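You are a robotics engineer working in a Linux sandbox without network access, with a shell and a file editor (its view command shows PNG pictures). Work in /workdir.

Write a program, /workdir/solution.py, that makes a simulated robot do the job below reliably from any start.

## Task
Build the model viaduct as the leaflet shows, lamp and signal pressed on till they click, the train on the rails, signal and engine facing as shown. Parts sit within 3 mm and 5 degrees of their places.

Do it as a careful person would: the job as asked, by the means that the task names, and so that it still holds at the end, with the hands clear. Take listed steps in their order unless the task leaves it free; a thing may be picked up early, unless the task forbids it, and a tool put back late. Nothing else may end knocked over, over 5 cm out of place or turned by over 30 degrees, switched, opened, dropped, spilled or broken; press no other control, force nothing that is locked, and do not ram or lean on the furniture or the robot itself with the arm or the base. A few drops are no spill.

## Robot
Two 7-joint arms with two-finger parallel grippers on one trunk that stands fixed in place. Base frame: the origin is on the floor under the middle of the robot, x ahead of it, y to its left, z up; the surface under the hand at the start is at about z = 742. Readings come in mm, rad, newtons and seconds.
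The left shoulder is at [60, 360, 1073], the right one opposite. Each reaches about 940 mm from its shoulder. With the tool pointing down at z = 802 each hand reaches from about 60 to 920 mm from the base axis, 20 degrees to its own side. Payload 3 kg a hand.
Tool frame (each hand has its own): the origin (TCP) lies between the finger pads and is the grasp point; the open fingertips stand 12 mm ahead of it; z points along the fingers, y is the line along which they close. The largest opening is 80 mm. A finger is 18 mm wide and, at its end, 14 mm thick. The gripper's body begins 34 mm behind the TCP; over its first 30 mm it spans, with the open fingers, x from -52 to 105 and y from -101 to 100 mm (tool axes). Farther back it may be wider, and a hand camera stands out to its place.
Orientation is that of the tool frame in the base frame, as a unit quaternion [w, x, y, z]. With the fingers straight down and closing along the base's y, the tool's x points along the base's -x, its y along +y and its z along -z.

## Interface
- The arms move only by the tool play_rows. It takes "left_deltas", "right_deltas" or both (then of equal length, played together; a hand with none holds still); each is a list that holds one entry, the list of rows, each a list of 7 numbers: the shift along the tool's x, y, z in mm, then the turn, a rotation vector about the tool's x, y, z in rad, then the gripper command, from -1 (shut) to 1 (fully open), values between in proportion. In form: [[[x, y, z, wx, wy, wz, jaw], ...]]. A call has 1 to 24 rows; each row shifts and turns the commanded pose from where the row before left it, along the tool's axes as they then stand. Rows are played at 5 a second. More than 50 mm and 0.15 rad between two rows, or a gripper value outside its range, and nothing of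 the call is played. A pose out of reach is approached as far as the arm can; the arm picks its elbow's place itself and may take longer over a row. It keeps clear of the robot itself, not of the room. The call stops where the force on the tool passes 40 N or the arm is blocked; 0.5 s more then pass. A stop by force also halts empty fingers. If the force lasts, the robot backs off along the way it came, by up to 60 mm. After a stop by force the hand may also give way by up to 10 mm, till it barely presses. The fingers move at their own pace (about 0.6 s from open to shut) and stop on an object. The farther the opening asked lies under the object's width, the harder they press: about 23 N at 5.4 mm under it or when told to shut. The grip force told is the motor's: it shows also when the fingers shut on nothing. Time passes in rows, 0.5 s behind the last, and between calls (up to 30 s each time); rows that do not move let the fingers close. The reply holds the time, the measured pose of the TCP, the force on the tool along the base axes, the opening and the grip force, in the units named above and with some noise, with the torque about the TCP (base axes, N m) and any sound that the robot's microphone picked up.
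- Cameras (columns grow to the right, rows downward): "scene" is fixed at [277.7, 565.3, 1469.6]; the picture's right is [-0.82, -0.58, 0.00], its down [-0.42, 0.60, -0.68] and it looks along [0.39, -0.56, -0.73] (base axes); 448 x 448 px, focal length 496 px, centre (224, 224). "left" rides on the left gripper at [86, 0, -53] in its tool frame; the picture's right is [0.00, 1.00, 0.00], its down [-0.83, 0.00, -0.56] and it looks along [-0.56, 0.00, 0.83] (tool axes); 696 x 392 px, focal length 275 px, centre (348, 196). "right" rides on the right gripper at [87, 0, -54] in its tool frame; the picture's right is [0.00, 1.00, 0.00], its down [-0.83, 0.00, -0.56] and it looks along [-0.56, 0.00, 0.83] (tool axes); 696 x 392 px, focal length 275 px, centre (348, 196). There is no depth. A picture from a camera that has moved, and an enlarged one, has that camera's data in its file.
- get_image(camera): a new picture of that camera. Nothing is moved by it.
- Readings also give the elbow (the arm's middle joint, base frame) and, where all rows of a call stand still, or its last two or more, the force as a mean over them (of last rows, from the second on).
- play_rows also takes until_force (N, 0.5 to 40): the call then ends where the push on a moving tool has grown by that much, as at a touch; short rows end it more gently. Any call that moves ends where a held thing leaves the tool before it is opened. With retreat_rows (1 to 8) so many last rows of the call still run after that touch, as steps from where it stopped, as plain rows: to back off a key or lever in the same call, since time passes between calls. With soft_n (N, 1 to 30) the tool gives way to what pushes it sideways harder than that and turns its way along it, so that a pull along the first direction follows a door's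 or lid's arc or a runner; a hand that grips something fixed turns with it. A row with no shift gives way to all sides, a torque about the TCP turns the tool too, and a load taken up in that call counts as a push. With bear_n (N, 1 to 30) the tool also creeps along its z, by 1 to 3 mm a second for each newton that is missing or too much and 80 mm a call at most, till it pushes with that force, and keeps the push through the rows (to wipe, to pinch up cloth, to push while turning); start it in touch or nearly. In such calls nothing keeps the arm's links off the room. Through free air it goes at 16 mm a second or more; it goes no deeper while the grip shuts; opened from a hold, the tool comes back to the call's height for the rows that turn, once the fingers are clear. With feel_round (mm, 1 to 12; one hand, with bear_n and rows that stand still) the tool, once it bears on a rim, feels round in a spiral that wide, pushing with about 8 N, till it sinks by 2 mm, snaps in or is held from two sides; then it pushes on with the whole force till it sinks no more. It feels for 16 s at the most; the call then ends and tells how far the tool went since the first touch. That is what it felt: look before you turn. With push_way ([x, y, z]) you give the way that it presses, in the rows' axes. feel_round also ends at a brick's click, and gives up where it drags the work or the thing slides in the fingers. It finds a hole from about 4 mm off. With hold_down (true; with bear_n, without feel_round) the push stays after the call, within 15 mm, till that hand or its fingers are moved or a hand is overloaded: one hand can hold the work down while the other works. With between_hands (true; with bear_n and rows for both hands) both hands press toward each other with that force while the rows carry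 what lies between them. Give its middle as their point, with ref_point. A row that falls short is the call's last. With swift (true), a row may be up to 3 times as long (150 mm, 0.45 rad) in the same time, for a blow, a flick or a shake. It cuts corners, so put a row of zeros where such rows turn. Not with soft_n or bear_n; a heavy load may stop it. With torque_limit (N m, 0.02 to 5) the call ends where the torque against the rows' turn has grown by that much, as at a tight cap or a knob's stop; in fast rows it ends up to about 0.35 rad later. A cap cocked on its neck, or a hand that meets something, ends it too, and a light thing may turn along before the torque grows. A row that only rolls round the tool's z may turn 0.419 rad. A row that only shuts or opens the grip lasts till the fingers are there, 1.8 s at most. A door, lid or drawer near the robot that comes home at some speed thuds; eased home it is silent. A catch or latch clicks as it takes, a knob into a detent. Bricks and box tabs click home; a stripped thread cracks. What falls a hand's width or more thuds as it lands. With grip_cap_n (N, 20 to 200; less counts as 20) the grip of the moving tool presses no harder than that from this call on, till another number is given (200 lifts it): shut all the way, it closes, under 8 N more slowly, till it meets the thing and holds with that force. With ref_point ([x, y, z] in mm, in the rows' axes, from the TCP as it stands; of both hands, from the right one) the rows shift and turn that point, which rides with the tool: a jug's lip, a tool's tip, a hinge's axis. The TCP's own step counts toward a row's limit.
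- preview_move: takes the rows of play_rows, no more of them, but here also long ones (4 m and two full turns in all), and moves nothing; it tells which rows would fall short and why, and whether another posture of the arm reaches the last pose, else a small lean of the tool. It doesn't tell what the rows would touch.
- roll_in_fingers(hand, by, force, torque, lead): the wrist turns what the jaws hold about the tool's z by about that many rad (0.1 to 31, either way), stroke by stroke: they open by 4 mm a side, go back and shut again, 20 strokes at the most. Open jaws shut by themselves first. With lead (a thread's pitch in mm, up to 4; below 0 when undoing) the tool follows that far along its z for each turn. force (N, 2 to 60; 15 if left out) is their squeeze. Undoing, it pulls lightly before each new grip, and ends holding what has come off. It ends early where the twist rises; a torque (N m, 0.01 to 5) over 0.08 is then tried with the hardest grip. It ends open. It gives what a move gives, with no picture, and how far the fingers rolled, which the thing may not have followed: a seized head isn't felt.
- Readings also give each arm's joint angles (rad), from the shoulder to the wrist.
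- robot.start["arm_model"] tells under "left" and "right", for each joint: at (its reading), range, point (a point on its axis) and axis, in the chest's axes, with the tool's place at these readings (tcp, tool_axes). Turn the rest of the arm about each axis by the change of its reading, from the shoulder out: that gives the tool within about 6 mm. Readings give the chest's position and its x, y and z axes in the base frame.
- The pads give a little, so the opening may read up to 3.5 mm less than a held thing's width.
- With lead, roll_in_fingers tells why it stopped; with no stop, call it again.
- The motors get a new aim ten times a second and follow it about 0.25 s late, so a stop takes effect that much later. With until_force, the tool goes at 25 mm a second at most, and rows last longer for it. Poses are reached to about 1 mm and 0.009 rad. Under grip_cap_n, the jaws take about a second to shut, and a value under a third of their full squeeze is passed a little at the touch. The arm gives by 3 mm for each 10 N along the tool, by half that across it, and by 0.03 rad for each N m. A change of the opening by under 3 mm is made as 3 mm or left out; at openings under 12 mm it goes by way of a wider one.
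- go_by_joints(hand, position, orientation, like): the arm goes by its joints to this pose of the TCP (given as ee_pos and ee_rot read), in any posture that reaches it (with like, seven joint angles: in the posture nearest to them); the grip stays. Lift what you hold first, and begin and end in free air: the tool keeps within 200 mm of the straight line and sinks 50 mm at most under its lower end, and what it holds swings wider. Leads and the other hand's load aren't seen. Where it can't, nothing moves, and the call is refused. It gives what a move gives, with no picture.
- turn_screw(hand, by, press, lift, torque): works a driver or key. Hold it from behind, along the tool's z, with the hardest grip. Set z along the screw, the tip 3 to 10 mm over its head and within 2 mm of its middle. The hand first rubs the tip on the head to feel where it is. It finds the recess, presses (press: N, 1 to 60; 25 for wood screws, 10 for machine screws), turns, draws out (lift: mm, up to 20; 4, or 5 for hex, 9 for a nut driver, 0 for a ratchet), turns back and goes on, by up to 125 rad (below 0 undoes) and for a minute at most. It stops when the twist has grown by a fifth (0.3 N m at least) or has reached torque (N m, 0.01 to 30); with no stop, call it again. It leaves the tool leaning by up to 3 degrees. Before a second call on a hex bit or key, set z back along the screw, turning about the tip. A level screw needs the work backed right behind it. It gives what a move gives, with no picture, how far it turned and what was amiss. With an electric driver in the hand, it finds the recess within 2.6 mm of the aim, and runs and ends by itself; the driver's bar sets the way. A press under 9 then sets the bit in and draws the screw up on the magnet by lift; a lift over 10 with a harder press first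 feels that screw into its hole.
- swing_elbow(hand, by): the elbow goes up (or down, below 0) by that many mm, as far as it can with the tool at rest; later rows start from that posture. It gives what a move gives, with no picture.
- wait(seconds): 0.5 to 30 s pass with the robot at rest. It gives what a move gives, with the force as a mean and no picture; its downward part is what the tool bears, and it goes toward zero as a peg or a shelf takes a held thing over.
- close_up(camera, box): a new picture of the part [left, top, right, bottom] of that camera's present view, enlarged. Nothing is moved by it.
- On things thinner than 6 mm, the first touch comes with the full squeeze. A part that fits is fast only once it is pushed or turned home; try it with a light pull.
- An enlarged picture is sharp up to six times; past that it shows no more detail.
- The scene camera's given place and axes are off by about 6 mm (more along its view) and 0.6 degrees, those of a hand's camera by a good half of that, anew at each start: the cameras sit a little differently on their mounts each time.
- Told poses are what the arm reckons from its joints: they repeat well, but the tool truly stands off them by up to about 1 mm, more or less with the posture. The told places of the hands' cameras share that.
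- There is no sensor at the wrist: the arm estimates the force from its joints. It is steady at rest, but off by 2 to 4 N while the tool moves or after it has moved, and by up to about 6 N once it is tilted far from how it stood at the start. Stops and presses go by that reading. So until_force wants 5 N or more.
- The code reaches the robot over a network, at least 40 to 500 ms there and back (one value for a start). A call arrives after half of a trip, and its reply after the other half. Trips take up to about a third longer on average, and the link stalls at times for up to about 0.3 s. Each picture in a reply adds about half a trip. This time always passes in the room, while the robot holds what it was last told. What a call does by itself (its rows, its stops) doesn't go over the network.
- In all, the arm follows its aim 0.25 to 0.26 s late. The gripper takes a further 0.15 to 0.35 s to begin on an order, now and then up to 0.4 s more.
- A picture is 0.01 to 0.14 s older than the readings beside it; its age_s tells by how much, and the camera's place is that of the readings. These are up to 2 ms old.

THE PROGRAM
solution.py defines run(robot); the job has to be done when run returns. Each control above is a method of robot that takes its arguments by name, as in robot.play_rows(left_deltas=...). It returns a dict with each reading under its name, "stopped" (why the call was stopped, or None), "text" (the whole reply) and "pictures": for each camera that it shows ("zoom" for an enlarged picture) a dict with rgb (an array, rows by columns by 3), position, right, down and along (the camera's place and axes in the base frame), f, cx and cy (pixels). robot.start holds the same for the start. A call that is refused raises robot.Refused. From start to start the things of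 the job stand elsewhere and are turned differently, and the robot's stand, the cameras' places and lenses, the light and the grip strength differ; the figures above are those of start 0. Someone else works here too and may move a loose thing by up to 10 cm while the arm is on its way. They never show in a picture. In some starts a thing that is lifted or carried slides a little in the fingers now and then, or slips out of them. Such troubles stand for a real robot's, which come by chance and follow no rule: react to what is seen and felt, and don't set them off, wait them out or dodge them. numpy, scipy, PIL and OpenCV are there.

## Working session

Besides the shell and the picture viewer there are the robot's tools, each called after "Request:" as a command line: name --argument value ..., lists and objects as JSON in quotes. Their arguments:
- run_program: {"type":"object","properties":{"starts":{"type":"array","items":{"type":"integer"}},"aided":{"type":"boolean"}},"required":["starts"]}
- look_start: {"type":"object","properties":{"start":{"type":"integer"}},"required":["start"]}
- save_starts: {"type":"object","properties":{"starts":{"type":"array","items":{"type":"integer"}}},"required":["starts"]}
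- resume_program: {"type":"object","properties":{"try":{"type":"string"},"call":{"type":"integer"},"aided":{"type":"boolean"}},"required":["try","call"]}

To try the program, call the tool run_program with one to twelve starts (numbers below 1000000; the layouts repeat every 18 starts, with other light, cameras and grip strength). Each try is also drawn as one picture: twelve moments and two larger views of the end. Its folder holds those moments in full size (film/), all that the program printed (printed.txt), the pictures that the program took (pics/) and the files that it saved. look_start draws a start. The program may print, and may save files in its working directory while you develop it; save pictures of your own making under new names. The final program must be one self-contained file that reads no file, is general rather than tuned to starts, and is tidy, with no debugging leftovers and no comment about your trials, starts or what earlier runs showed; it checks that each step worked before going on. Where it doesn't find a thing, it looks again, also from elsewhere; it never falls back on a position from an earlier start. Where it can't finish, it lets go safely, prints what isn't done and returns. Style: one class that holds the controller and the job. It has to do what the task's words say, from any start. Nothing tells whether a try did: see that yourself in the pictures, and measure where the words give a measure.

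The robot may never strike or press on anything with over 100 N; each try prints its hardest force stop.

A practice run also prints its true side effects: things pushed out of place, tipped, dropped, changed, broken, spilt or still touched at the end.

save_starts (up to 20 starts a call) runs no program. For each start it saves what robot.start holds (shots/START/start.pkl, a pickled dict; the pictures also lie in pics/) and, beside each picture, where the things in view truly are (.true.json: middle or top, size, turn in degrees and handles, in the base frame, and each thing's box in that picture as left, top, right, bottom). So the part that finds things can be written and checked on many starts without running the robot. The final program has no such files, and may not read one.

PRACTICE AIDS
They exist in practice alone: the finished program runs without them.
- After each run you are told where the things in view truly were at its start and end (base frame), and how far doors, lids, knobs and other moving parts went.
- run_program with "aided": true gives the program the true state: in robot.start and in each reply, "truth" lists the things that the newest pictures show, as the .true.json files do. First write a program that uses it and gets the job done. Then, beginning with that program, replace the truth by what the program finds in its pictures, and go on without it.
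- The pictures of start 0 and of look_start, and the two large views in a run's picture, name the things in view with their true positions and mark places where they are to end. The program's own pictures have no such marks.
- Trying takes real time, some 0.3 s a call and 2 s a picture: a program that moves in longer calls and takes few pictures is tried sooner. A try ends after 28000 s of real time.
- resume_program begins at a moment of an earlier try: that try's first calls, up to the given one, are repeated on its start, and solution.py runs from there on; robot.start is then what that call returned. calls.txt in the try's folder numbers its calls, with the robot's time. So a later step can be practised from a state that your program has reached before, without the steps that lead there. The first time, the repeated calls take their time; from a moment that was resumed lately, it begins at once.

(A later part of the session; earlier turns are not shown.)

```bash
cd /workdir; sed -n 1,400p src/60_job.py
```

```text
# ---------------------------------------------------------------- the controller and the job

HANDS = ('left', 'right')
SIDE = {'left': 1, 'right': -1}
BENCH = (300, -620, 1040, 620)
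SURE = 0.4
REGRASP_COST = 9.0
PLAY = np.repeat([1.5, 0.01], 3)
FELL_SHORT = 'the arm fell short'


def other_hand(hand):
    return HANDS[1 - HANDS.index(hand)]


class ViaductBuilder:
    """Finds the kit's parts and builds them in. A step that goes amiss raises RuntimeError and is tried anew."""

    def __init__(self, robot):
        self.robot = robot
        self.reading = start = robot.start
        self.kit = make_kit()
        chest = pose(start['chest position'], np.array(start['chest axes']).T)
        self.arms = {hand: make_arm(start['arm_model'][hand], chest) for hand in HANDS}
        self.aim = {hand: self.tool(hand) for hand in HANDS}
        self.opening = dict.fromkeys(HANDS, 80.0)
        self.mount = {hand: inverse(self.tool(hand)) @ told_camera(start['pictures'][hand]) for hand in HANDS}
        self.mount_error = {hand: pose() for hand in HANDS}
        self.parked = dict.fromkeys(HANDS, False)
        self.load = {}
        self.phantoms = []
        self.clicked = False
        self.mat = None
        self.fixtures = np.zeros((0, 3))
        self.base = SimpleNamespace(kind=self.kit['base'], frame=None, slot=None)
        self.parts = [SimpleNamespace(kind=self.kit[name], frame=None, slot=None, last_seen=None, early_moves=0, pressed=False) for name, _, _ in STEPS]
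        self.slots = [SimpleNamespace(number=number, kind=self.kit[name], place=pose(at, turn(Z, heading)), part=None)
                      for number, (name, at, heading) in enumerate(STEPS)]

    # ------------------------------------------------------------ what stands where

    def things(self, but=()):
        """The base and the parts that stand somewhere known, as (shape, pose) pairs."""
        return [(thing.kind, thing.frame) for thing in (self.base, *self.parts)
                if thing.frame is not None and not any(thing is other for other in but)]

    def cloud(self, but=()):
        return np.vstack([self.fixtures, *(apply(frame, kind.skin) for kind, frame in self.things(but))])

    def built(self):
        return [slot for slot in self.slots if slot.part]

    def loose(self, kind=None):
        return [part for part in self.parts if not part.slot and part.frame is not None and (kind is None or part.kind is kind)]

    def lost(self):
        return [part for part in self.parts if part.frame is None and all(part is not load.part for load in self.load.values())]

    def lose(self, part):
        """Notes that a part is not where it was thought to be."""
        self.unseat(part)
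        part.last_seen, part.frame = apply(part.frame, part.kind.centre), None

    def enter(self, part, slot):
        slot.part, part.slot, part.frame = part, slot, self.base.frame @ slot.place

    def unseat(self, part):
        if part.slot:
            part.slot.part = part.slot = None

    def move_model(self, frame):
        self.base.frame = frame
        for slot in self.built():
            slot.part.frame = frame @ slot.place

    # ------------------------------------------------------------ moving

    def tool(self, hand):
        w, x, y, z = self.reading[hand + '_ee_rot']
        return pose(self.reading[hand + '_ee_pos'], Rotation.from_quat([x, y, z, w]).as_matrix())

    def gap(self, hand):
        return self.reading[hand + '_finger_gap']

    def play(self, hand, poses, **options):
        """Moves the tool through the poses, a row each; gives the reason if it was stopped on the way."""
        self.parked[hand] = False
        for first in range(0, len(poses), 24):
            way = [self.aim[hand], *poses[first:first + 24]]
            rows = [[*twist_between(pose(), inverse(a) @ b).tolist(), self.opening[hand] / 40 - 1] for a, b in zip(way, way[1:])]
            self.reading = self.robot.play_rows(**{hand + '_deltas': [rows]}, **options)
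            stopped, tool = self.reading['stopped'], self.tool(hand)
            self.clicked |= 'snap' in self.reading['text']
            self.aim[hand] = aim = nearest_on_way(way, tool) if stopped else way[-1]
            note_play(self, hand, rows, options) #D
            miss = twist_between(aim, tool)
            if not options and np.linalg.norm(self.reading[hand + '_force']) < 6:
                self.aim[hand] = twisted(aim, miss - miss.clip(-PLAY, PLAY) * np.repeat([0.6, 1], 3), aim[:3, 3])
            if not stopped and (np.abs(miss) > 5 * PLAY).any():
                stopped = FELL_SHORT
            self.check_load(hand)
            if stopped:
                return stopped
        return None

    def check_load(self, hand):
        load = self.load.get(hand)
        if load and (self.gap(hand) < max(1.0, load.width - 12) or 'left the tool' in (self.reading['stopped'] or '')):
            del self.load[hand]
            load.part.frame = self.tool(hand) @ load.offset
            self.lose(load.part)
            raise RuntimeError(f'the {load.part.kind.name} slipped out of the fingers')

    def move(self, hand, *targets):
        """Goes slowly and straight through a few poses near to things; any touch is a mishap."""
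        stops = [self.aim[hand], *targets]
        stopped = self.play(hand, [tool for a, b in zip(stops, stops[1:]) for tool in line(a, b, 8)], until_force=10)
        if stopped:
            raise RuntimeError('the hand met something')

    def rise(self, hand, height):
        self.play(hand, line(self.aim[hand], shifted(self.aim[hand], height * Z), 10))

    def feel_toward(self, hand, target, force, step):
        """Goes straight toward a pose till the push grows by the force; tells how many mm it ended above it."""
        self.play(hand, line(self.aim[hand], target, step), until_force=force)
        return self.tool(hand)[2, 3] - target[2, 3]

    def set_jaws(self, hand, opening):
        """Opens or shuts the fingers; an order that they don't follow is given again with another width."""
        before = self.gap(hand)
        for change in (0, 4, 0, 8, 0):
            self.opening[hand] = opening + (change if opening < 70 else -change)
            self.play(hand, [self.aim[hand]])
            if abs(self.gap(hand) - opening) < max(3.2, abs(before - opening) - 2):
                self.opening[hand] *= opening > 0
                return
        raise RuntimeError('the fingers do not follow')

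    def way_to(self, hand, target, room=0.3):
        """Poses that lead to a target from above it, where the hand and its load have to keep 'room' mm from all else."""
        arm, start, load, other = self.arms[hand], self.aim[hand], self.load.get(hand), other_hand(hand)
        opening = round(max(self.gap(hand), self.opening[hand]))
        carried = [(HAND_BODY, pose()), (fingers(opening), pose())] + ([(load.part.kind, load.offset)] if load else [])
        cloud = np.vstack([self.cloud(), apply(self.aim[other], self.laden_skin(other))]) if other in self.load else self.cloud()
        if not keeps_clear(carried, [shifted(target, rise * Z) for rise in range(0, 100, 12)], cloud, room):
            return None
        far = np.linalg.norm(target[:2, 3] - start[:2, 3]) > 80
        if load and far:
            way = low_way(arm, start, target, self.laden_skin(hand), cloud, self.mat, 12 + 0.12 * load.part.kind.radius)
            if followable(arm, [start, *way]):
                return way
        over = partial(way_over, arm, carried=carried, cloud=cloud, floor=110 * (far and not load), step=25 if load else 45)
        way = over(start, target)
        if way is None and solve_arm(arm, [target])[1][0] > 0:
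            midway = pose((520, 200 * SIDE[hand], 960), turn(Y, 180))
            legs = [over(start, midway), over(midway, target)]
            way = None if None in legs else legs[0] + legs[1]
        return way

    def laden_skin(self, hand):
        load = self.load[hand]
        return np.vstack([hand_skin(load.opening), apply(load.offset, load.part.kind.skin)])

    def go(self, hand, target):
        """Goes to a pose over whatever is in the way, with the other hand out of the way."""
        self.park(other_hand(hand))
        self.travel(hand, target)

    def travel(self, hand, target):
        if self.wound_up(hand) > 0.9:
            self.straighten(hand)
        for last_try in (False, True):
            way = self.way_to(hand, target)
            if way is None and (last_try or self.wound_up(hand) < 0.2):
                raise RuntimeError('there is no clear way for the hand')
            stopped = self.play(hand, way) if way else FELL_SHORT
            if not stopped:
                return
            if last_try or stopped != FELL_SHORT:
                raise RuntimeError(stopped)
            self.straighten(hand)

    def wound_up(self, hand):
        """How far (rad) the shoulder is turned from the elbow-up posture that all planning reckons with."""
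        angles, room, _ = solve_arm(self.arms[hand], [self.aim[hand]])
        return abs(angles[0, 0] - self.reading[hand + '_joint angles'][0]) if room[0] > 0.02 else np.pi

    def straighten(self, hand, target=None):
        """Takes the arm, high over the bench, by its joints into the elbow-up posture."""
        targets = [pose((x, y * SIDE[hand], 1040), turn(Y, 180)) for x, y in ((540, 250), (480, 80), (600, 380), (440, 300))]
        self.rise(hand, max(0, 1030 - self.aim[hand][2, 3]))
        for goal in targets if target is None else [target, *targets]:
            x, y, z, w = Rotation.from_matrix(goal[:3, :3]).as_quat().tolist()
            like = solve_arm(self.arms[hand], [goal])[0][0].tolist()
            with suppress(self.robot.Refused):
                self.reading = self.robot.go_by_joints(hand=hand, position=goal[:3, 3].tolist(), orientation=[w, x, y, z], like=like)
                note('straighten', hand, self.reading['stopped']) #D
                self.aim[hand] = self.tool(hand)
                return self.check_load(hand)
        raise RuntimeError('the arm cannot be straightened')

    def park(self, hand):
        if not self.parked[hand]:
            target = pose((380, 480 * SIDE[hand], 1060), turn(Y, 180))
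            self.travel(hand, target)
            if self.wound_up(hand) > 0.45:
                self.straighten(hand, target)
            self.parked[hand] = True

    # ------------------------------------------------------------ looking

    def look(self, hand, points=None, zoom=1.0):
        """A picture from a hand's camera: its middle enlarged by the zoom, or enlarged to just show the points."""
        full = self.robot.start['pictures'][hand]
        size = np.array(full['rgb'].shape[1::-1], float)
        middle = size / 2
        if points is not None:
            camera = self.tool(hand) @ self.mount[hand] @ self.mount_error[hand]
            pixels = project(SimpleNamespace(camera=camera, f=full['f'], centre=middle), points)[0].clip(0, size)
            zoom = np.clip(min(size / (np.ptp(pixels, axis=0) + 50)), 1, 3.5)
            middle = ((pixels.min(0) + pixels.max(0)) / 2).clip(size / 2 / zoom, size - size / 2 / zoom)
        if zoom > 1.1:
            frame = np.r_[middle - size / 2 / zoom, middle + size / 2 / zoom].clip(0, np.r_[size, size])
            picture = self.robot.close_up(camera=hand, box=frame.tolist())['pictures']['zoom']
        else:
            picture = self.robot.get_image(camera=hand)['pictures'][hand]
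        camera = told_camera(picture)
        held = self.load.get(hand)
        gap = held.width if held else self.gap(hand)
        view = make_view(picture, camera @ self.mount_error[hand], camera @ inverse(self.mount[hand]), gap)
        note_view(self, hand, view, picture, gap) #D
        return view

    def views_from(self, hand, spots, zoom):
        """Pictures from those of the spots (point, heading, slant, distance) that the hand can get to, or nearly."""
        self.park(other_hand(hand))
        views = []
        for point, heading, slant, distance in spots:
            targets = (looking_at(point, heading + swing, slant, distance, self.mount[hand]) for swing in (0, 30, -30, 60, -60))
            target = next((target for target in targets if self.way_to(hand, target, 15)), None)
            if target is not None:
                self.travel(hand, target)
                views.append(self.look(hand, zoom=zoom))
        return views

    def find_bench(self):
        """Finds the mat and, roughly, the base."""
        for hand, x, y in (('left', 680, 0), ('right', 720, 0), ('left', 620, 120), ('right', 620, -120)):
            views = self.views_from(hand, [((x, y, TABLE_Z), 0, 18, 440)], 1)
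            layer = cache(partial(plan_layer, views, BENCH))
            found = search(views, layer, BENCH, self.base.kind, self.base.kind.rests[:1], [], count=2)
            sureness, _, frame = max(found, key=lambda item: item[0], default=(0, None, None))
            note('bench', sureness, frame) #D
            if sureness > 0.2:
                self.base.frame = frame
                self.mat = find_mat(layer, BENCH)
                self.fixtures = find_leaflets(layer, BENCH, self.mat)
                return
        raise RuntimeError('the base is nowhere to be seen')

    def sweep(self, hand, swing=0):
        """Pictures from above of the hand's half of the mat, in a near and a far row."""
        near, right, far, left = self.mat
        ys = (right + left) / 2 + SIDE[hand] * np.array([0.04, 0.25, 0.46]) * (left - right)
        spots = [((near + 55, y, TABLE_Z), swing, 14, 400) for y in ys]
        spots += [((far - 70, y, TABLE_Z), swing + 180, 5, 420) for y in ys[::-1]]
        return self.views_from(hand, spots, 1.7)

    def calibrate_camera(self, hand):
        """Learns from looks at the base how the hand's camera sits on its mount; gives the slanted and the upright ones."""
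        for swing in (0, 20, -20):
            spots = [(self.base.frame[:3, 3], SIDE[hand] * heading + swing, slant, distance)
                     for heading, slant, distance in ((0, 34, 330), (-70, 34, 300), (-20, 15, 280), (50, 45, 290))]
            slanted, above = self.views_from(hand, spots, 1.6), self.sweep(hand, swing)
            error, frame, misfit = calibrate(slanted + above, self.base.kind, self.base.frame, (14, 7, 3))
            note('calibrate', hand, len(slanted), len(above), error[:3, 3], misfit, frame) #D
            if misfit < 1.6:
                self.mount_error[hand] = error
                for view in slanted + above:
                    view.camera = view.camera @ error
                self.base.frame = right_way_round(slanted, self.base.kind, frame)
                return slanted, above
            self.find_bench()
        raise RuntimeError('the base cannot be measured')

    def survey(self):
        self.find_bench()
        slanted, above = (left + right for left, right in zip(*map(self.calibrate_camera, HANDS)))
        self.find_all(above, above + slanted)
        note_world(self) #D

    def find_all(self, above, views):
        layer = cache(partial(plan_layer, above, BENCH))
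        self.mat = find_mat(layer, BENCH)
        leaflets = find_leaflets(layer, BENCH, self.mat)
        area = self.mat + (-110, -50, 50, 50)
        layer = cache(partial(plan_layer, above, area))
        self.find_lost(views, layer, area, usual=True)
        self.find_lost(views, layer, area)
        self.fixtures = np.vstack([leaflets, find_strangers(above, self.things(), self.mat)])

    def find_lost(self, views, layer, area, usual=False, level=TABLE_Z):
        """Searches the pictures for the parts whose place is unknown, lying in their usual way or in any."""
        for large in (True, False):
            lost = [part for part in self.lost() if (part.kind.name in ('deck', 'arch', 'track')) == large]
            found = []
            for name in {part.kind.name for part in lost}:
                kind = self.kit[name]
                rests = [rest for rest in kind.rests if not usual or (rest[2, 2] > 0.9) != (name in POSTS)]
                found += search(views, layer, area, kind, rests, self.things(), level, 2 + sum(part.kind is kind for part in lost))
            found = [(sureness - 0.07 * self.times_fooled(kind, frame), kind, frame) for sureness, kind, frame in found]
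            for sureness, kind, frame in sorted(found, key=lambda item: -item[0]):
                part = next((part for part in lost if part.kind is kind and part.frame is None), None)
                if part and sureness > SURE - 0.02 and not overlaps(kind, frame, self.things()):
                    part.frame = settle_lengthwise(best_views(views, frame[:3, 3], 4), kind, frame, self.things())[0]
                    note('found', kind.name, sureness, part.frame) #D

    def times_fooled(self, kind, frame):
        """How often a part of this kind was expected at this place and wasn't there."""
        return sum(other is kind and np.linalg.norm(apply(frame, kind.centre) - spot) < 12 for other, spot in self.phantoms)

    def review(self, views):
        """Checks the model and all parts against the pictures, as far as they show them."""
        near = best_views(views, self.base.frame[:3, 3], 4)
        if colour_match(near, self.base.kind, self.base.frame, self.things([self.base]))[1] > 0.25:
            self.measure_model(near, self.slots[0])
        for part in self.parts:
            if part.frame is None or part.slot and self.bears_others(part.slot):
                continue
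            near, others = best_views(views, apply(part.frame, part.kind.centre)), self.things([part])
            if colour_match(near, part.kind, part.frame, others)[1] > 0.55:
                frame, sureness = settle(near, part.kind, part.frame, others)
                note('review', part.kind.name, bool(part.slot), sureness, frame, farthest_apart(part.kind, frame, part.frame)) #D
                if sureness < SURE - 0.08:
                    self.lose(part)
                elif not part.slot or not sits_at(part.kind, frame, part.frame):
                    self.unseat(part)
                    part.frame = frame

    def bears_others(self, slot):
        """Whether other built parts keep the slot's part from being lifted out."""
        above = [apply(other.place, other.kind.skin) for other in self.built() if other.place[2, 3] > slot.place[2, 3]]
        return any(gap_between(slot.kind, shifted(slot.place, 3 * Z), cloud, 0) < -1 for cloud in above)

    def look_around(self, spot, swing):
        """Reviews the surroundings of a spot and searches them for lost parts."""
        point = np.r_[spot[:2], TABLE_Z]
        spots = [(point, heading + swing, slant, 360) for heading, slant in ((0, 22), (90, 12), (180, 10))]
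        views = self.views_from('left' if point[1] > 0 else 'right', spots, 1.5)
        area = (*(point[:2] - 190), *(point[:2] + 190))
        self.search_in(views, area)

    def search_in(self, views, area):
        self.review(views)
        layer = cache(partial(plan_layer, views, area))
        self.find_lost(views, layer, area, usual=True)
        self.find_lost(views, layer, area)
        for height in [self.base.kind.high[2]] + [slot.place[2, 3] + slot.kind.high[2] for slot in self.built() if slot.number in (5, 9)]:
            self.find_lost(views, layer, area, level=TABLE_Z + height)

    def look_for_lost(self, swing):
        """Looks for each lost part where it was last seen, and if need be all over the bench."""
        for part in self.lost():
            if part.frame is None and part.last_seen is not None:
                self.look_around(part.last_seen, swing)
        if self.lost():
            self.search_in(self.sweep('left', swing) + self.sweep('right', swing), BENCH)
        if self.lost():
            raise RuntimeError(f'the {self.lost()[0].kind.name} is nowhere to be seen')

    def measure_loose(self, hand, part):
        """Takes a close look at a part that lies about; tells by how many mm it was elsewhere than thought."""
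        kind, others = part.kind, self.things([part])
        view = self.look(hand, apply(part.frame, kind.corners))
        frame, sureness = settle_lengthwise([view], kind, part.frame, others, loose=3)
        note_fit('loose', view, kind, frame, sureness, part.frame) #D
        if sureness < SURE:
            self.lose(part)
            self.phantoms.append((kind, part.last_seen))
            raise RuntimeError(f'the {kind.name} is not where it was')
        moved = farthest_apart(kind, frame, part.frame)
        part.frame = frame
        return moved

    def measure_load(self, hand, view):
        """Updates how the held part sits in the fingers, unless the picture hardly shows it."""
        load = self.load[hand]
        kind, thought = load.part.kind, view.tool @ load.offset
        if colour_match([view], kind, thought, self.things())[1] < 0.1:
            return

        def worth(fit):
            frame, sureness = fit
            climb = (frame @ inverse(load.offset))[2, 3] - view.tool[2, 3]
            return sureness - min(0.28, 0.03 * farthest_apart(kind, frame, thought)) - 0.12 * max(0, climb - 1)

        fits = [fit_in_hand(view, kind, thought, self.things(), reach) for reach in (0, 2.5, 7)]
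        if max(map(worth, fits)) < SURE - 0.05:
            guesses = (view.tool @ pose(slide * Z, turn(Y, swing)) @ load.offset for slide in (0, 9) for swing in range(-75, 76, 15))
```

```bash
cd /workdir; sed -n 400,830p src/60_job.py
```

```text
            guesses = (view.tool @ pose(slide * Z, turn(Y, swing)) @ load.offset for slide in (0, 9) for swing in range(-75, 76, 15))
            fits += [fit_in_hand(view, kind, guess, self.things(), 7) for guess in guesses]
        frame, sureness = max(fits, key=worth)
        note_fit('load', view, kind, frame, sureness, thought) #D
        if sureness < 0.4 * SURE:
            raise RuntimeError(f'the {kind.name} has shifted in the fingers')
        load.offset = inverse(view.tool) @ frame

    def measure_model(self, views, slot, but=()):
        """Updates the model's pose; gives the slot's pose as told by the parts next to it."""
        members = [(self.base.kind, pose())] + [(other.kind, other.place) for other in self.built() if other is not slot]
        others = self.things([self.base, *(other.part for other in self.built()), *but])
        whole = assembly(members)
        frame = slide_to_edges(views, whole, self.base.frame, others, level_moves(whole, 4), 4)
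        frame, support, _ = snap_to_edges(views, whole, frame, others, stiffness_of((3, 3, 1.5), (0.3, 0.3, 2)), spreads=(1.2, 0.6))
        if support < 0.45:
            note_fit('model', views[-1], whole, frame, support, self.base.frame) #D
            raise RuntimeError('the model is not where it was')
        self.move_model(frame)
        near = [place[2, 3] + form.high[2] > slot.place[2, 3] - 25 for form, place in members]
        others += [(form, frame @ place) for (form, place), close in zip(members, near) if not close]
        supports = assembly([member for member, close in zip(members, near) if close])
        site, support, _ = snap_to_edges(views, supports, frame, others, stiffness_of((0.7, 0.7, 0.5), (0.3, 0.3, 0.5)), spreads=(0.6, 0.3, 0.2))
        note_fit('site', views[-1], supports, site, support, frame) #D
        return site @ slot.place

    # ------------------------------------------------------------ planning

    def cloud_at_turn(self, slot, part):
        """What will stand about the part when the slot's turn has come."""
        earlier = [other for other in self.slots[:slot.number] if not other.part]
        used = [other for other in self.parts if not other.slot and other.kind is not slot.kind
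                and any(other.kind is step.kind for step in earlier)]
        return np.vstack([self.cloud([part, *used]), *(apply(self.base.frame @ step.place, step.kind.skin) for step in earlier)])

    def free_spots(self, kind, cloud):
        """Level spots, on the mat or before it, with much room about them, the best first."""
        near, right, far, left = self.mat
        spots = [np.array([x, y, TABLE_Z - 2 * (x < near)]) for x in np.arange(near - 115, far - 40, 25) for y in range(-330, 331, 30)
                 if (abs(x - near) > kind.radius or kind.radius > 70) and right + 40 < y < left - 70 - kind.radius and 375 < x < 720]
        cloud = cloud[::5]

        def worth(spot):
            room = (np.linalg.norm(cloud[:, :2] - spot[:2], axis=1) - 0.9 * (cloud[:, 2] - TABLE_Z).clip(0, 80)).min()
            return min(room, 50 + kind.radius) - 0.12 * np.linalg.norm(spot[:2] - (520, 0))

        chosen = []
        for spot in sorted(spots, key=worth, reverse=True):
            if all(np.linalg.norm(spot - other) > 90 for other in chosen):
                chosen.append(spot)
        return chosen[:6]

    def costs_at(self, kind, frame, grasps, cloud, seating=False):
        return grasp_costs(list(self.arms.values()), kind, frame, grasps, cloud, seating)

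    def take_costs(self, part, grasps, cloud):
        return self.costs_at(part.kind, part.frame, [SimpleNamespace(frame=grasp.taking, opening=grasp.opening) for grasp in grasps], cloud)

    def options(self, part, slot, grasps):
        """What each hand and grasp costs for taking the part, and for seating it either way round in the slot."""
        kind, later = part.kind, self.cloud_at_turn(slot, part)
        twins = kind.symmetry if kind.name != 'lamp' else [pose()]
        unfit = [0 if grasp.from_top or kind.name not in POSTS else np.inf for grasp in grasps]
        seat = [1.5 * self.costs_at(kind, self.base.frame @ slot.place @ twin, grasps, later, True) + unfit for twin in twins]
        return SimpleNamespace(part=part, slot=slot, grasps=grasps, twins=twins, seat=np.array(seat), later=later,
                               take=self.take_costs(part, grasps, self.cloud([part])))

    def makeshift_grasps(self, part, slot):
        if part.kind.name in POSTS:
            return []
        options = self.options(part, slot, part.kind.pinches())
        return best_for_each_move(part.kind, options.grasps, np.vstack([options.take, *options.seat]))

    def plan(self, options, spot=None, early=False):
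        """The best next move of a part toward its slot, by way of the spot if need be; an early move ends at the spot."""
        part, twins, leave = options.part, options.twins, options.seat.copy()
        own = np.array([grasp.cost for grasp in options.grasps])
        ends = [self.base.frame @ options.slot.place @ twin for twin in twins]
        if spot is not None:
            cloud = np.vstack([self.cloud([part]), options.later]) if early else self.cloud([part])
            stages = stages_at(spot, part.kind, part.frame, cloud)
            between = np.reshape([self.costs_at(part.kind, stage, options.grasps, cloud) for stage in stages], (-1, *options.take.shape))
            for _ in range(4):
                onward = (between + own + leave.min(0)).min((1, 2), keepdims=True)
                leave = np.concatenate([options.seat, between + REGRASP_COST + (onward.clip(0, 99) if early else onward)])
            ends += stages
        leave[:early * len(twins)] = np.inf
        total = leave + options.take + own
        end, hand, grasp = np.unravel_index(total.argmin(), total.shape)
        return SimpleNamespace(cost=total.min(), part=part, slot=options.slot, early=early, hand=HANDS[hand], meeting=None,
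                               grasp=options.grasps[grasp], end=ends[end], twin=twins[end] if end < len(twins) else None)

    def best_plan(self, parts, slot, early=False):
        """The cheapest next move of any of the parts toward the slot, with usual grasps if they will do; or None."""
        cheapest = partial(min, key=lambda plan: plan.cost)
        best, enough = SimpleNamespace(cost=np.inf), REGRASP_COST * (3.5 if slot.kind.name in POSTS else 2.2)
        for makeshift in (False, True)[:1 if slot.kind.name in POSTS else 2]:
            choices = [self.options(part, slot, grasps_of(part.kind, part.frame) + (self.makeshift_grasps(part, slot) if makeshift else []))
                       for part in parts]
            choices = [options for options in choices if np.isfinite(options.take.min())]
            best = cheapest([best, *(self.plan(options, early=early) for options in choices)])
            for options in choices if best.cost > REGRASP_COST + 5 else ():
                for spot in self.free_spots(slot.kind, np.vstack([self.cloud([options.part]), options.later])):
                    best = cheapest(best, self.plan(options, spot, early))
                    if best.cost < enough:
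                        return best
            if best.cost < enough:
                break
        return best if np.isfinite(best.cost) else cheapest(filter(None, map(self.plan_hand_over, parts, repeat(slot))), default=None)

    def plan_hand_over(self, part, slot):
        """A move in which a part that can't be turned upright on the table is passed from one hand to the other."""
        kind, cloud = part.kind, self.cloud([part])
        if part.frame[2, 2] > 0.8 or kind.radius < 70:
            return None
        grasps = kind.pinches()
        own = np.array([grasp.cost for grasp in grasps])
        take = self.costs_at(kind, part.frame, grasps, cloud) + own
        takers = varied(grasps, posture_costs(kind, pose(TABLE_Z * Z), grasps) + own)
        pairs = [(cost + more - 4 * first.frame[:3, 2] @ second.frame[:3, 2], giver, first, second)
                 for giver in (0, 1) for cost, first in varied(grasps, take[giver]) for more, second in takers
                 if np.linalg.norm(first.frame[:3, 3] - second.frame[:3, 3]) > 60]
        pairs = (pair for pair in sorted(pairs, key=lambda pair: pair[0]) if hands_apart(*pair[2:], 20))
        stages = [stage for spot in self.free_spots(kind, cloud) for stage in stages_at(spot, kind, part.frame, cloud) if stage[2, 2] > 0.9]
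        for cost, giver, first, second in islice(pairs, 40):
            meeting = meeting_pose(self.arms.values(), kind, (first, second)[::1 - 2 * giver], cloud)
            leave = [self.costs_at(kind, stage, [second], cloud)[1 - giver, 0] for stage in stages] if meeting is not None else []
            if np.isfinite(min(leave, default=np.inf)):
                return SimpleNamespace(cost=cost, part=part, slot=slot, early=False, hand=HANDS[giver], grasp=first,
                                       meeting=meeting, second=second, end=stages[np.argmin(leave)], twin=None)
        return None

    def cheapest_take(self, part, cloud):
        grasps = grasps_of(part.kind, part.frame)
        return (self.take_costs(part, grasps, cloud) + [grasp.cost for grasp in grasps]).min()

    def last_slot_for(self, part):
        return [slot for slot in self.slots if slot.kind is part.kind and not slot.part][-1]

    def next_move(self, slot):
        """First any part that the growing model would shut in, else the slot's own part, else one that lies in its way."""
        for part in self.loose():
            own = self.last_slot_for(part)
            if own.kind is not slot.kind and part.early_moves < 3 and np.linalg.norm(part.frame[:2, 3] - self.base.frame[:2, 3]) < 330:
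                later = self.cheapest_take(part, self.cloud_at_turn(own, part))
                if later > 6 and self.cheapest_take(part, self.cloud([part])) < later - 2:
                    plan = self.best_plan([part], own, early=True)
                    if plan:
                        return plan
        parts, goal = self.loose(slot.kind), self.base.frame @ slot.place
        for part in self.loose():
            if gap_between(slot.kind, goal, apply(part.frame, part.kind.skin), 3) < 3:
                plan = self.best_plan([part], slot if part.kind is slot.kind else self.last_slot_for(part), part.kind is not slot.kind)
                if plan:
                    return plan
                raise RuntimeError(f'the {part.kind.name} is in the way')
        plan = self.best_plan(parts, slot)
        neighbours = sorted((np.linalg.norm(other.frame[:2, 3] - part.frame[:2, 3]) - other.kind.radius, i)
                            for part in parts for i, other in enumerate(self.loose()) if other is not part)
        for distance, i in neighbours:
            if plan is None and distance < 130 and self.loose()[i].early_moves < 3:
                plan = self.best_plan([self.loose()[i]], self.last_slot_for(self.loose()[i]), early=True)
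        if plan is None:
            raise RuntimeError(f'there is no way to take the {slot.kind.name} to its place')
        return plan

    # ------------------------------------------------------------ handling

    def take(self, plan):
        """Goes over the part, looks again, and grips it; gives the plan as it then stands."""
        part = plan.part
        for _ in range(4):
            note_plan(plan) #D
            hand, grasp = plan.hand, plan.grasp
            if abs(self.opening[hand] - grasp.opening) > 1:
                self.set_jaws(hand, grasp.opening)
            self.go(hand, shifted(part.frame @ grasp.taking, 50 * way_off(part.frame @ grasp.taking)))
            if self.measure_loose(hand, part) < 5:
                break
            plan = self.best_plan([part], plan.slot, plan.early)
            if plan is None:
                raise RuntimeError(f'the {part.kind.name} cannot be taken where it now lies')
        else:
            raise RuntimeError(f'the {part.kind.name} does not keep still')
        target = part.frame @ grasp.taking
        self.move(hand, shifted(target, 35 * way_off(target)))
        if self.feel_toward(hand, target, 7, 5) > 2:
            raise RuntimeError(f'the fingers met something on their way to the {part.kind.name}')
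        self.load[hand] = self.grip(hand, part, grasp, target)
        part.frame = None
        return plan

    def grip(self, hand, part, grasp, target):
        """Shuts the fingers at a grasp's pose; gives the load that they then hold."""
        self.set_jaws(hand, 0)
        if abs(self.gap(hand) + 1 - grasp.width) > 3.5:
            self.phantoms.append((part.kind, apply(target @ inverse(grasp.taking), part.kind.centre)))
            raise RuntimeError(f'the fingers missed the {part.kind.name}')
        off_centre = twist_between(pose(), inverse(self.tool(hand)) @ target) * (1, 0, 1, 0, 1, 0)
        return SimpleNamespace(part=part, width=grasp.width, opening=grasp.opening,
                               offset=twisted(inverse(grasp.frame), off_centre, np.zeros(3)))

    def look_at_load(self, hand, around=()):
        """Measures the held part; gives the picture, in which that part now counts as blocking the view."""
        load = self.load[hand]
        view = self.look(hand, np.vstack([apply(self.tool(hand) @ load.offset, load.part.kind.corners), *around]))
        self.measure_load(hand, view)
        view.blockers.append((load.part.kind, view.tool @ load.offset))
        return view

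    def release(self, hand):
        self.set_jaws(hand, self.load[hand].opening)
        load = self.load.pop(hand)
        load.part.frame = self.tool(hand) @ load.offset
        self.play(hand, line(self.aim[hand], shifted(self.aim[hand], 45 * way_off(self.aim[hand])), 10))

    def set_down(self, hand, frame):
        """Leaves the held part on the table."""
        load = self.load[hand]
        self.go(hand, shifted(frame @ inverse(load.offset), 25 * Z))
        self.look_at_load(hand)
        target = frame @ inverse(load.offset)
        self.move(hand, shifted(target, 9 * Z))
        self.feel_toward(hand, shifted(target, -7 * Z), 5, 1.5)
        wide = min(80, load.opening + 24)
        if crowding(target, wide, self.cloud()) < 2 and height_over_table(fingers(wide), target) > 2:
            load.opening = wide
        self.release(hand)
        load.part.frame = shifted(load.part.frame, (frame[2, 3] - load.part.frame[2, 3]) * Z)

    def hand_over(self, plan):
        """Passes the held part to the other hand."""
        giver, taker = plan.hand, other_hand(plan.hand)
        load = self.load[giver]
        self.go(giver, plan.meeting @ inverse(load.offset))
        self.look_at_load(giver)
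        target = self.tool(giver) @ load.offset @ plan.second.frame
        self.set_jaws(taker, plan.second.opening)
        self.travel(taker, target @ pose(-60 * Z))
        self.move(taker, target)
        taken = self.grip(taker, load.part, plan.second, target)
        self.set_jaws(giver, load.opening)
        self.load = {taker: taken}
        self.play(giver, line(self.aim[giver], self.aim[giver] @ pose(-60 * Z), 10))

    def line_up(self, hand, slot, twin, views, height):
        """Brings the held part to a height just over its slot; gives the tool's pose that seats it."""
        load = self.load[hand]
        goal = self.base.frame @ slot.place @ twin
        for _ in range(4):
            target = shifted(goal @ inverse(load.offset), height * Z)
            if angle_between(target, self.aim[hand]) > 6:
                self.rise(hand, 20)
                self.go(hand, shifted(target, 12 * Z))
            self.move(hand, shifted(target, max(0, self.aim[hand][2, 3] - target[2, 3] - 8) * Z), target)
            view = self.look_at_load(hand, [apply(goal, slot.kind.corners) + spread for spread in 25 * np.r_[[X, Y, -X, -Y, -Z]]])
            held = view.tool @ load.offset
            goal = self.measure_model([*views, view], slot) @ twin
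            if slot.kind.name == 'lamp':
                goal = upright_like(goal, held)
            miss = apply(shifted(goal, height * Z), slot.kind.corners) - apply(held, slot.kind.corners)
            note('miss', np.abs(miss).max(0)) #D
            if np.linalg.norm(miss * (1, 1, 0.5), axis=1).max() < 2.5:
                return goal @ inverse(held) @ self.aim[hand]
        raise RuntimeError(f'the {slot.kind.name} will not line up')

    def seat(self, hand, slot, twin, views, height):
        """Lowers the held part into its slot from a height at which it is clear of the model; tells whether it went in."""
        target = self.line_up(hand, slot, twin, views, height)
        self.move(hand, shifted(target, (height - 1.5) * Z))
        if slot.kind.name in POSTS:
            return self.press_on(hand, target)
        return self.feel_toward(hand, shifted(target, -2.5 * Z), 7, 1.5) < 2.5 + 2

    def build_in(self, hand, slot, twin):
        """Carries the held part to its slot, seats it and lets go."""
        load, cloud = self.load[hand], self.cloud()
        goal = self.base.frame @ slot.place @ twin
        height = next((rise for rise in range(11, 60, 2) if gap_between(slot.kind, shifted(goal, rise * Z), cloud, 4) >= 4), 60)
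        over = shifted(goal @ inverse(load.offset), (height + 18) * Z)
        beside = [shifted(over, side * 55 * over[:3, 1]) for side in (1, -1)]
        beside.sort(key=lambda tool: np.linalg.norm(tool[:2, 3] - (60, 360 * SIDE[hand])))
        self.go(hand, next((tool for tool in beside if self.way_to(hand, tool, 10)), over))
        views = [self.look_at_load(hand, [apply(goal, 1.5 * slot.kind.corners) - 40 * Z])]
        self.go(hand, shifted(self.measure_model(views, slot) @ twin @ inverse(load.offset), (height + 12) * Z))
        for _ in range(3):
            if self.seat(hand, slot, twin, views, height):
                load.part.pressed = slot.kind.name in POSTS
                self.release(hand)
                return self.check_built_in(hand, slot, load.part)
            self.rise(hand, height)
        raise RuntimeError(f'the {slot.kind.name} does not go in')

    def press_on(self, hand, target):
        """Presses a post that has found its stud harder and harder; tells whether it clicked home."""
        self.clicked = False
        if self.feel_toward(hand, shifted(target, -3 * Z), 6, 1.2) > 3 + 5.5:
            return False
        for depth in (7, 12, 16, 18):
            if not self.clicked and np.linalg.norm(self.reading[hand + '_force']) < 33:
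                note('press', depth, self.tool(hand)[2, 3] - target[2, 3]) #D
                self.feel_toward(hand, shifted(target, -depth * Z), 25, 1.2)
        self.play(hand, line(self.aim[hand], shifted(target, (self.tool(hand)[2, 3] - target[2, 3] - 0.5) * Z), 4))
        note('pressed', self.clicked, self.tool(hand)[2, 3] - target[2, 3]) #D
        return self.clicked

    def check_built_in(self, hand, slot, part):
        kind = slot.kind
        view = self.look(hand, apply(part.frame, 1.6 * kind.corners - 0.6 * kind.centre))
        view.blockers.append((kind, part.frame))
        goal = self.measure_model([view], slot, [part])
        view.blockers.pop()
        frame, sureness = settle([view], kind, part.frame, self.things([part]), 2.5, loose=3)
        note_fit('built', view, kind, frame, sureness, min((goal @ twin for twin in kind.symmetry), key=partial(angle_between, frame))) #D
        part.frame = frame
        if sureness < SURE - 0.08:
            self.lose(part)
        if part.frame is None or not sits_at(kind, frame, goal):
            raise RuntimeError(f'the {kind.name} does not sit right')
        self.enter(part, slot)

    # ------------------------------------------------------------ the job

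    def advance(self, slot):
        """Moves a part into the slot, or a stage nearer to it."""
        goal = self.base.frame @ slot.place
        for part in self.loose(slot.kind):
            if sits_at(part.kind, part.frame, goal) and part.pressed == (part.kind.name in POSTS):
                return self.enter(part, slot)
            if part.pressed and np.linalg.norm(part.frame[:3, 3] - goal[:3, 3]) < 6:
                raise RuntimeError(f'the {part.kind.name} has clicked on askew')
        plan = self.take(self.next_move(slot))
        plan.part.early_moves += plan.early
        self.rise(plan.hand, 25)
        if plan.meeting is not None:
            self.hand_over(plan)
            self.set_down(other_hand(plan.hand), plan.end)
        elif plan.twin is None:
            self.set_down(plan.hand, plan.end)
        else:
            self.build_in(plan.hand, slot, plan.twin)

    def inspect(self):
        """Looks the finished model over from both ends."""
        for end in (-70, 70):
            point = apply(self.base.frame, (end, 0, 100))
            hand = 'left' if point[1] > self.base.frame[1, 3] else 'right'
            self.review(self.views_from(hand, [(point, heading, 25, 230) for heading in (-35, 35)], 1.3))

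    def put_away(self, hand):
        """Gets rid of the held part on a free spot, however it sits in the fingers."""
        load = self.load[hand]
        kind, cloud = load.part.kind, self.cloud()
        grasp = SimpleNamespace(frame=inverse(load.offset), opening=load.opening)
        stages = [stage for spot in self.free_spots(kind, cloud) for stage in stages_at(spot, kind, self.tool(hand) @ load.offset, cloud)]
        costs = [grasp_costs([self.arms[hand]], kind, stage, [grasp], cloud)[0, 0] for stage in stages]
        target = stages[np.argmin(costs)] @ grasp.frame
        self.go(hand, shifted(target, 45 * Z))
        spare = min(height_over_table(form, target) for form in (HAND_BODY, fingers(load.opening)))
        self.feel_toward(hand, shifted(target, -min(spare, 20) * Z), 6, 3)
        self.release(hand)
        self.lose(load.part)

    def withdraw(self):
        """Frees the hands from whatever they touch or hold."""
        for hand in HANDS:
            if hand not in self.load and self.opening[hand] == 0:
                self.set_jaws(hand, min(80, self.gap(hand) + 9))
            if self.aim[hand][2, 3] < TABLE_Z + 200:
                self.rise(hand, 45)
            if hand in self.load:
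                self.put_away(hand)

    def recover(self, spot, swing):
        """Clears up after a mishap at a spot, and looks how things stand now."""
        self.withdraw()
        if all(part.last_seen is None for part in self.lost()):
            self.look_around(spot, swing)

    def build(self):
        """Works on the first empty slot till there is none; after a mishap it clears up and looks again first."""
        mishaps, spot = Counter(), None
        for _ in range(90):
            number = next((slot.number for slot in self.slots if not slot.part), len(self.slots))
            swing = 25 * mishaps[number] - 25
            try:
                note_state(self) if spot is None else 0 #D
                if spot is not None:
                    self.recover(spot, swing)
                    spot = None
                elif number == len(self.slots):
                    self.inspect()
                    if len(self.built()) == len(self.slots):
                        return
                elif any(part.kind is self.slots[number].kind or part.last_seen is not None for part in self.lost()):
                    self.look_for_lost(swing)
                else:
                    self.advance(self.slots[number])
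            except (RuntimeError, self.robot.Refused) as mishap:
                note('MISHAP', mishap) #D
                mishaps[number] += 1
                spot = min((self.tool(hand)[:3, 3] for hand in HANDS), key=lambda position: position[2])
                if mishaps[number] > 7:
                    raise
        raise RuntimeError('the work gets no further')

    def run(self):
        try:
            self.survey()
            self.build()
        except (RuntimeError, self.robot.Refused) as mishap:
            missing = ', '.join(slot.kind.name for slot in self.slots if not slot.part)
            print(f'Gave up: {mishap}. Not built in: {missing or "nothing, but the last check is not done"}.')
        for step in (self.withdraw, self.withdraw, *(partial(self.park, hand) for hand in HANDS)):
            try:
                step()
            except (RuntimeError, self.robot.Refused) as mishap:
                print(f'Could not clear the hands away: {mishap}.')


def run(robot):
    ViaductBuilder(robot).run()
```

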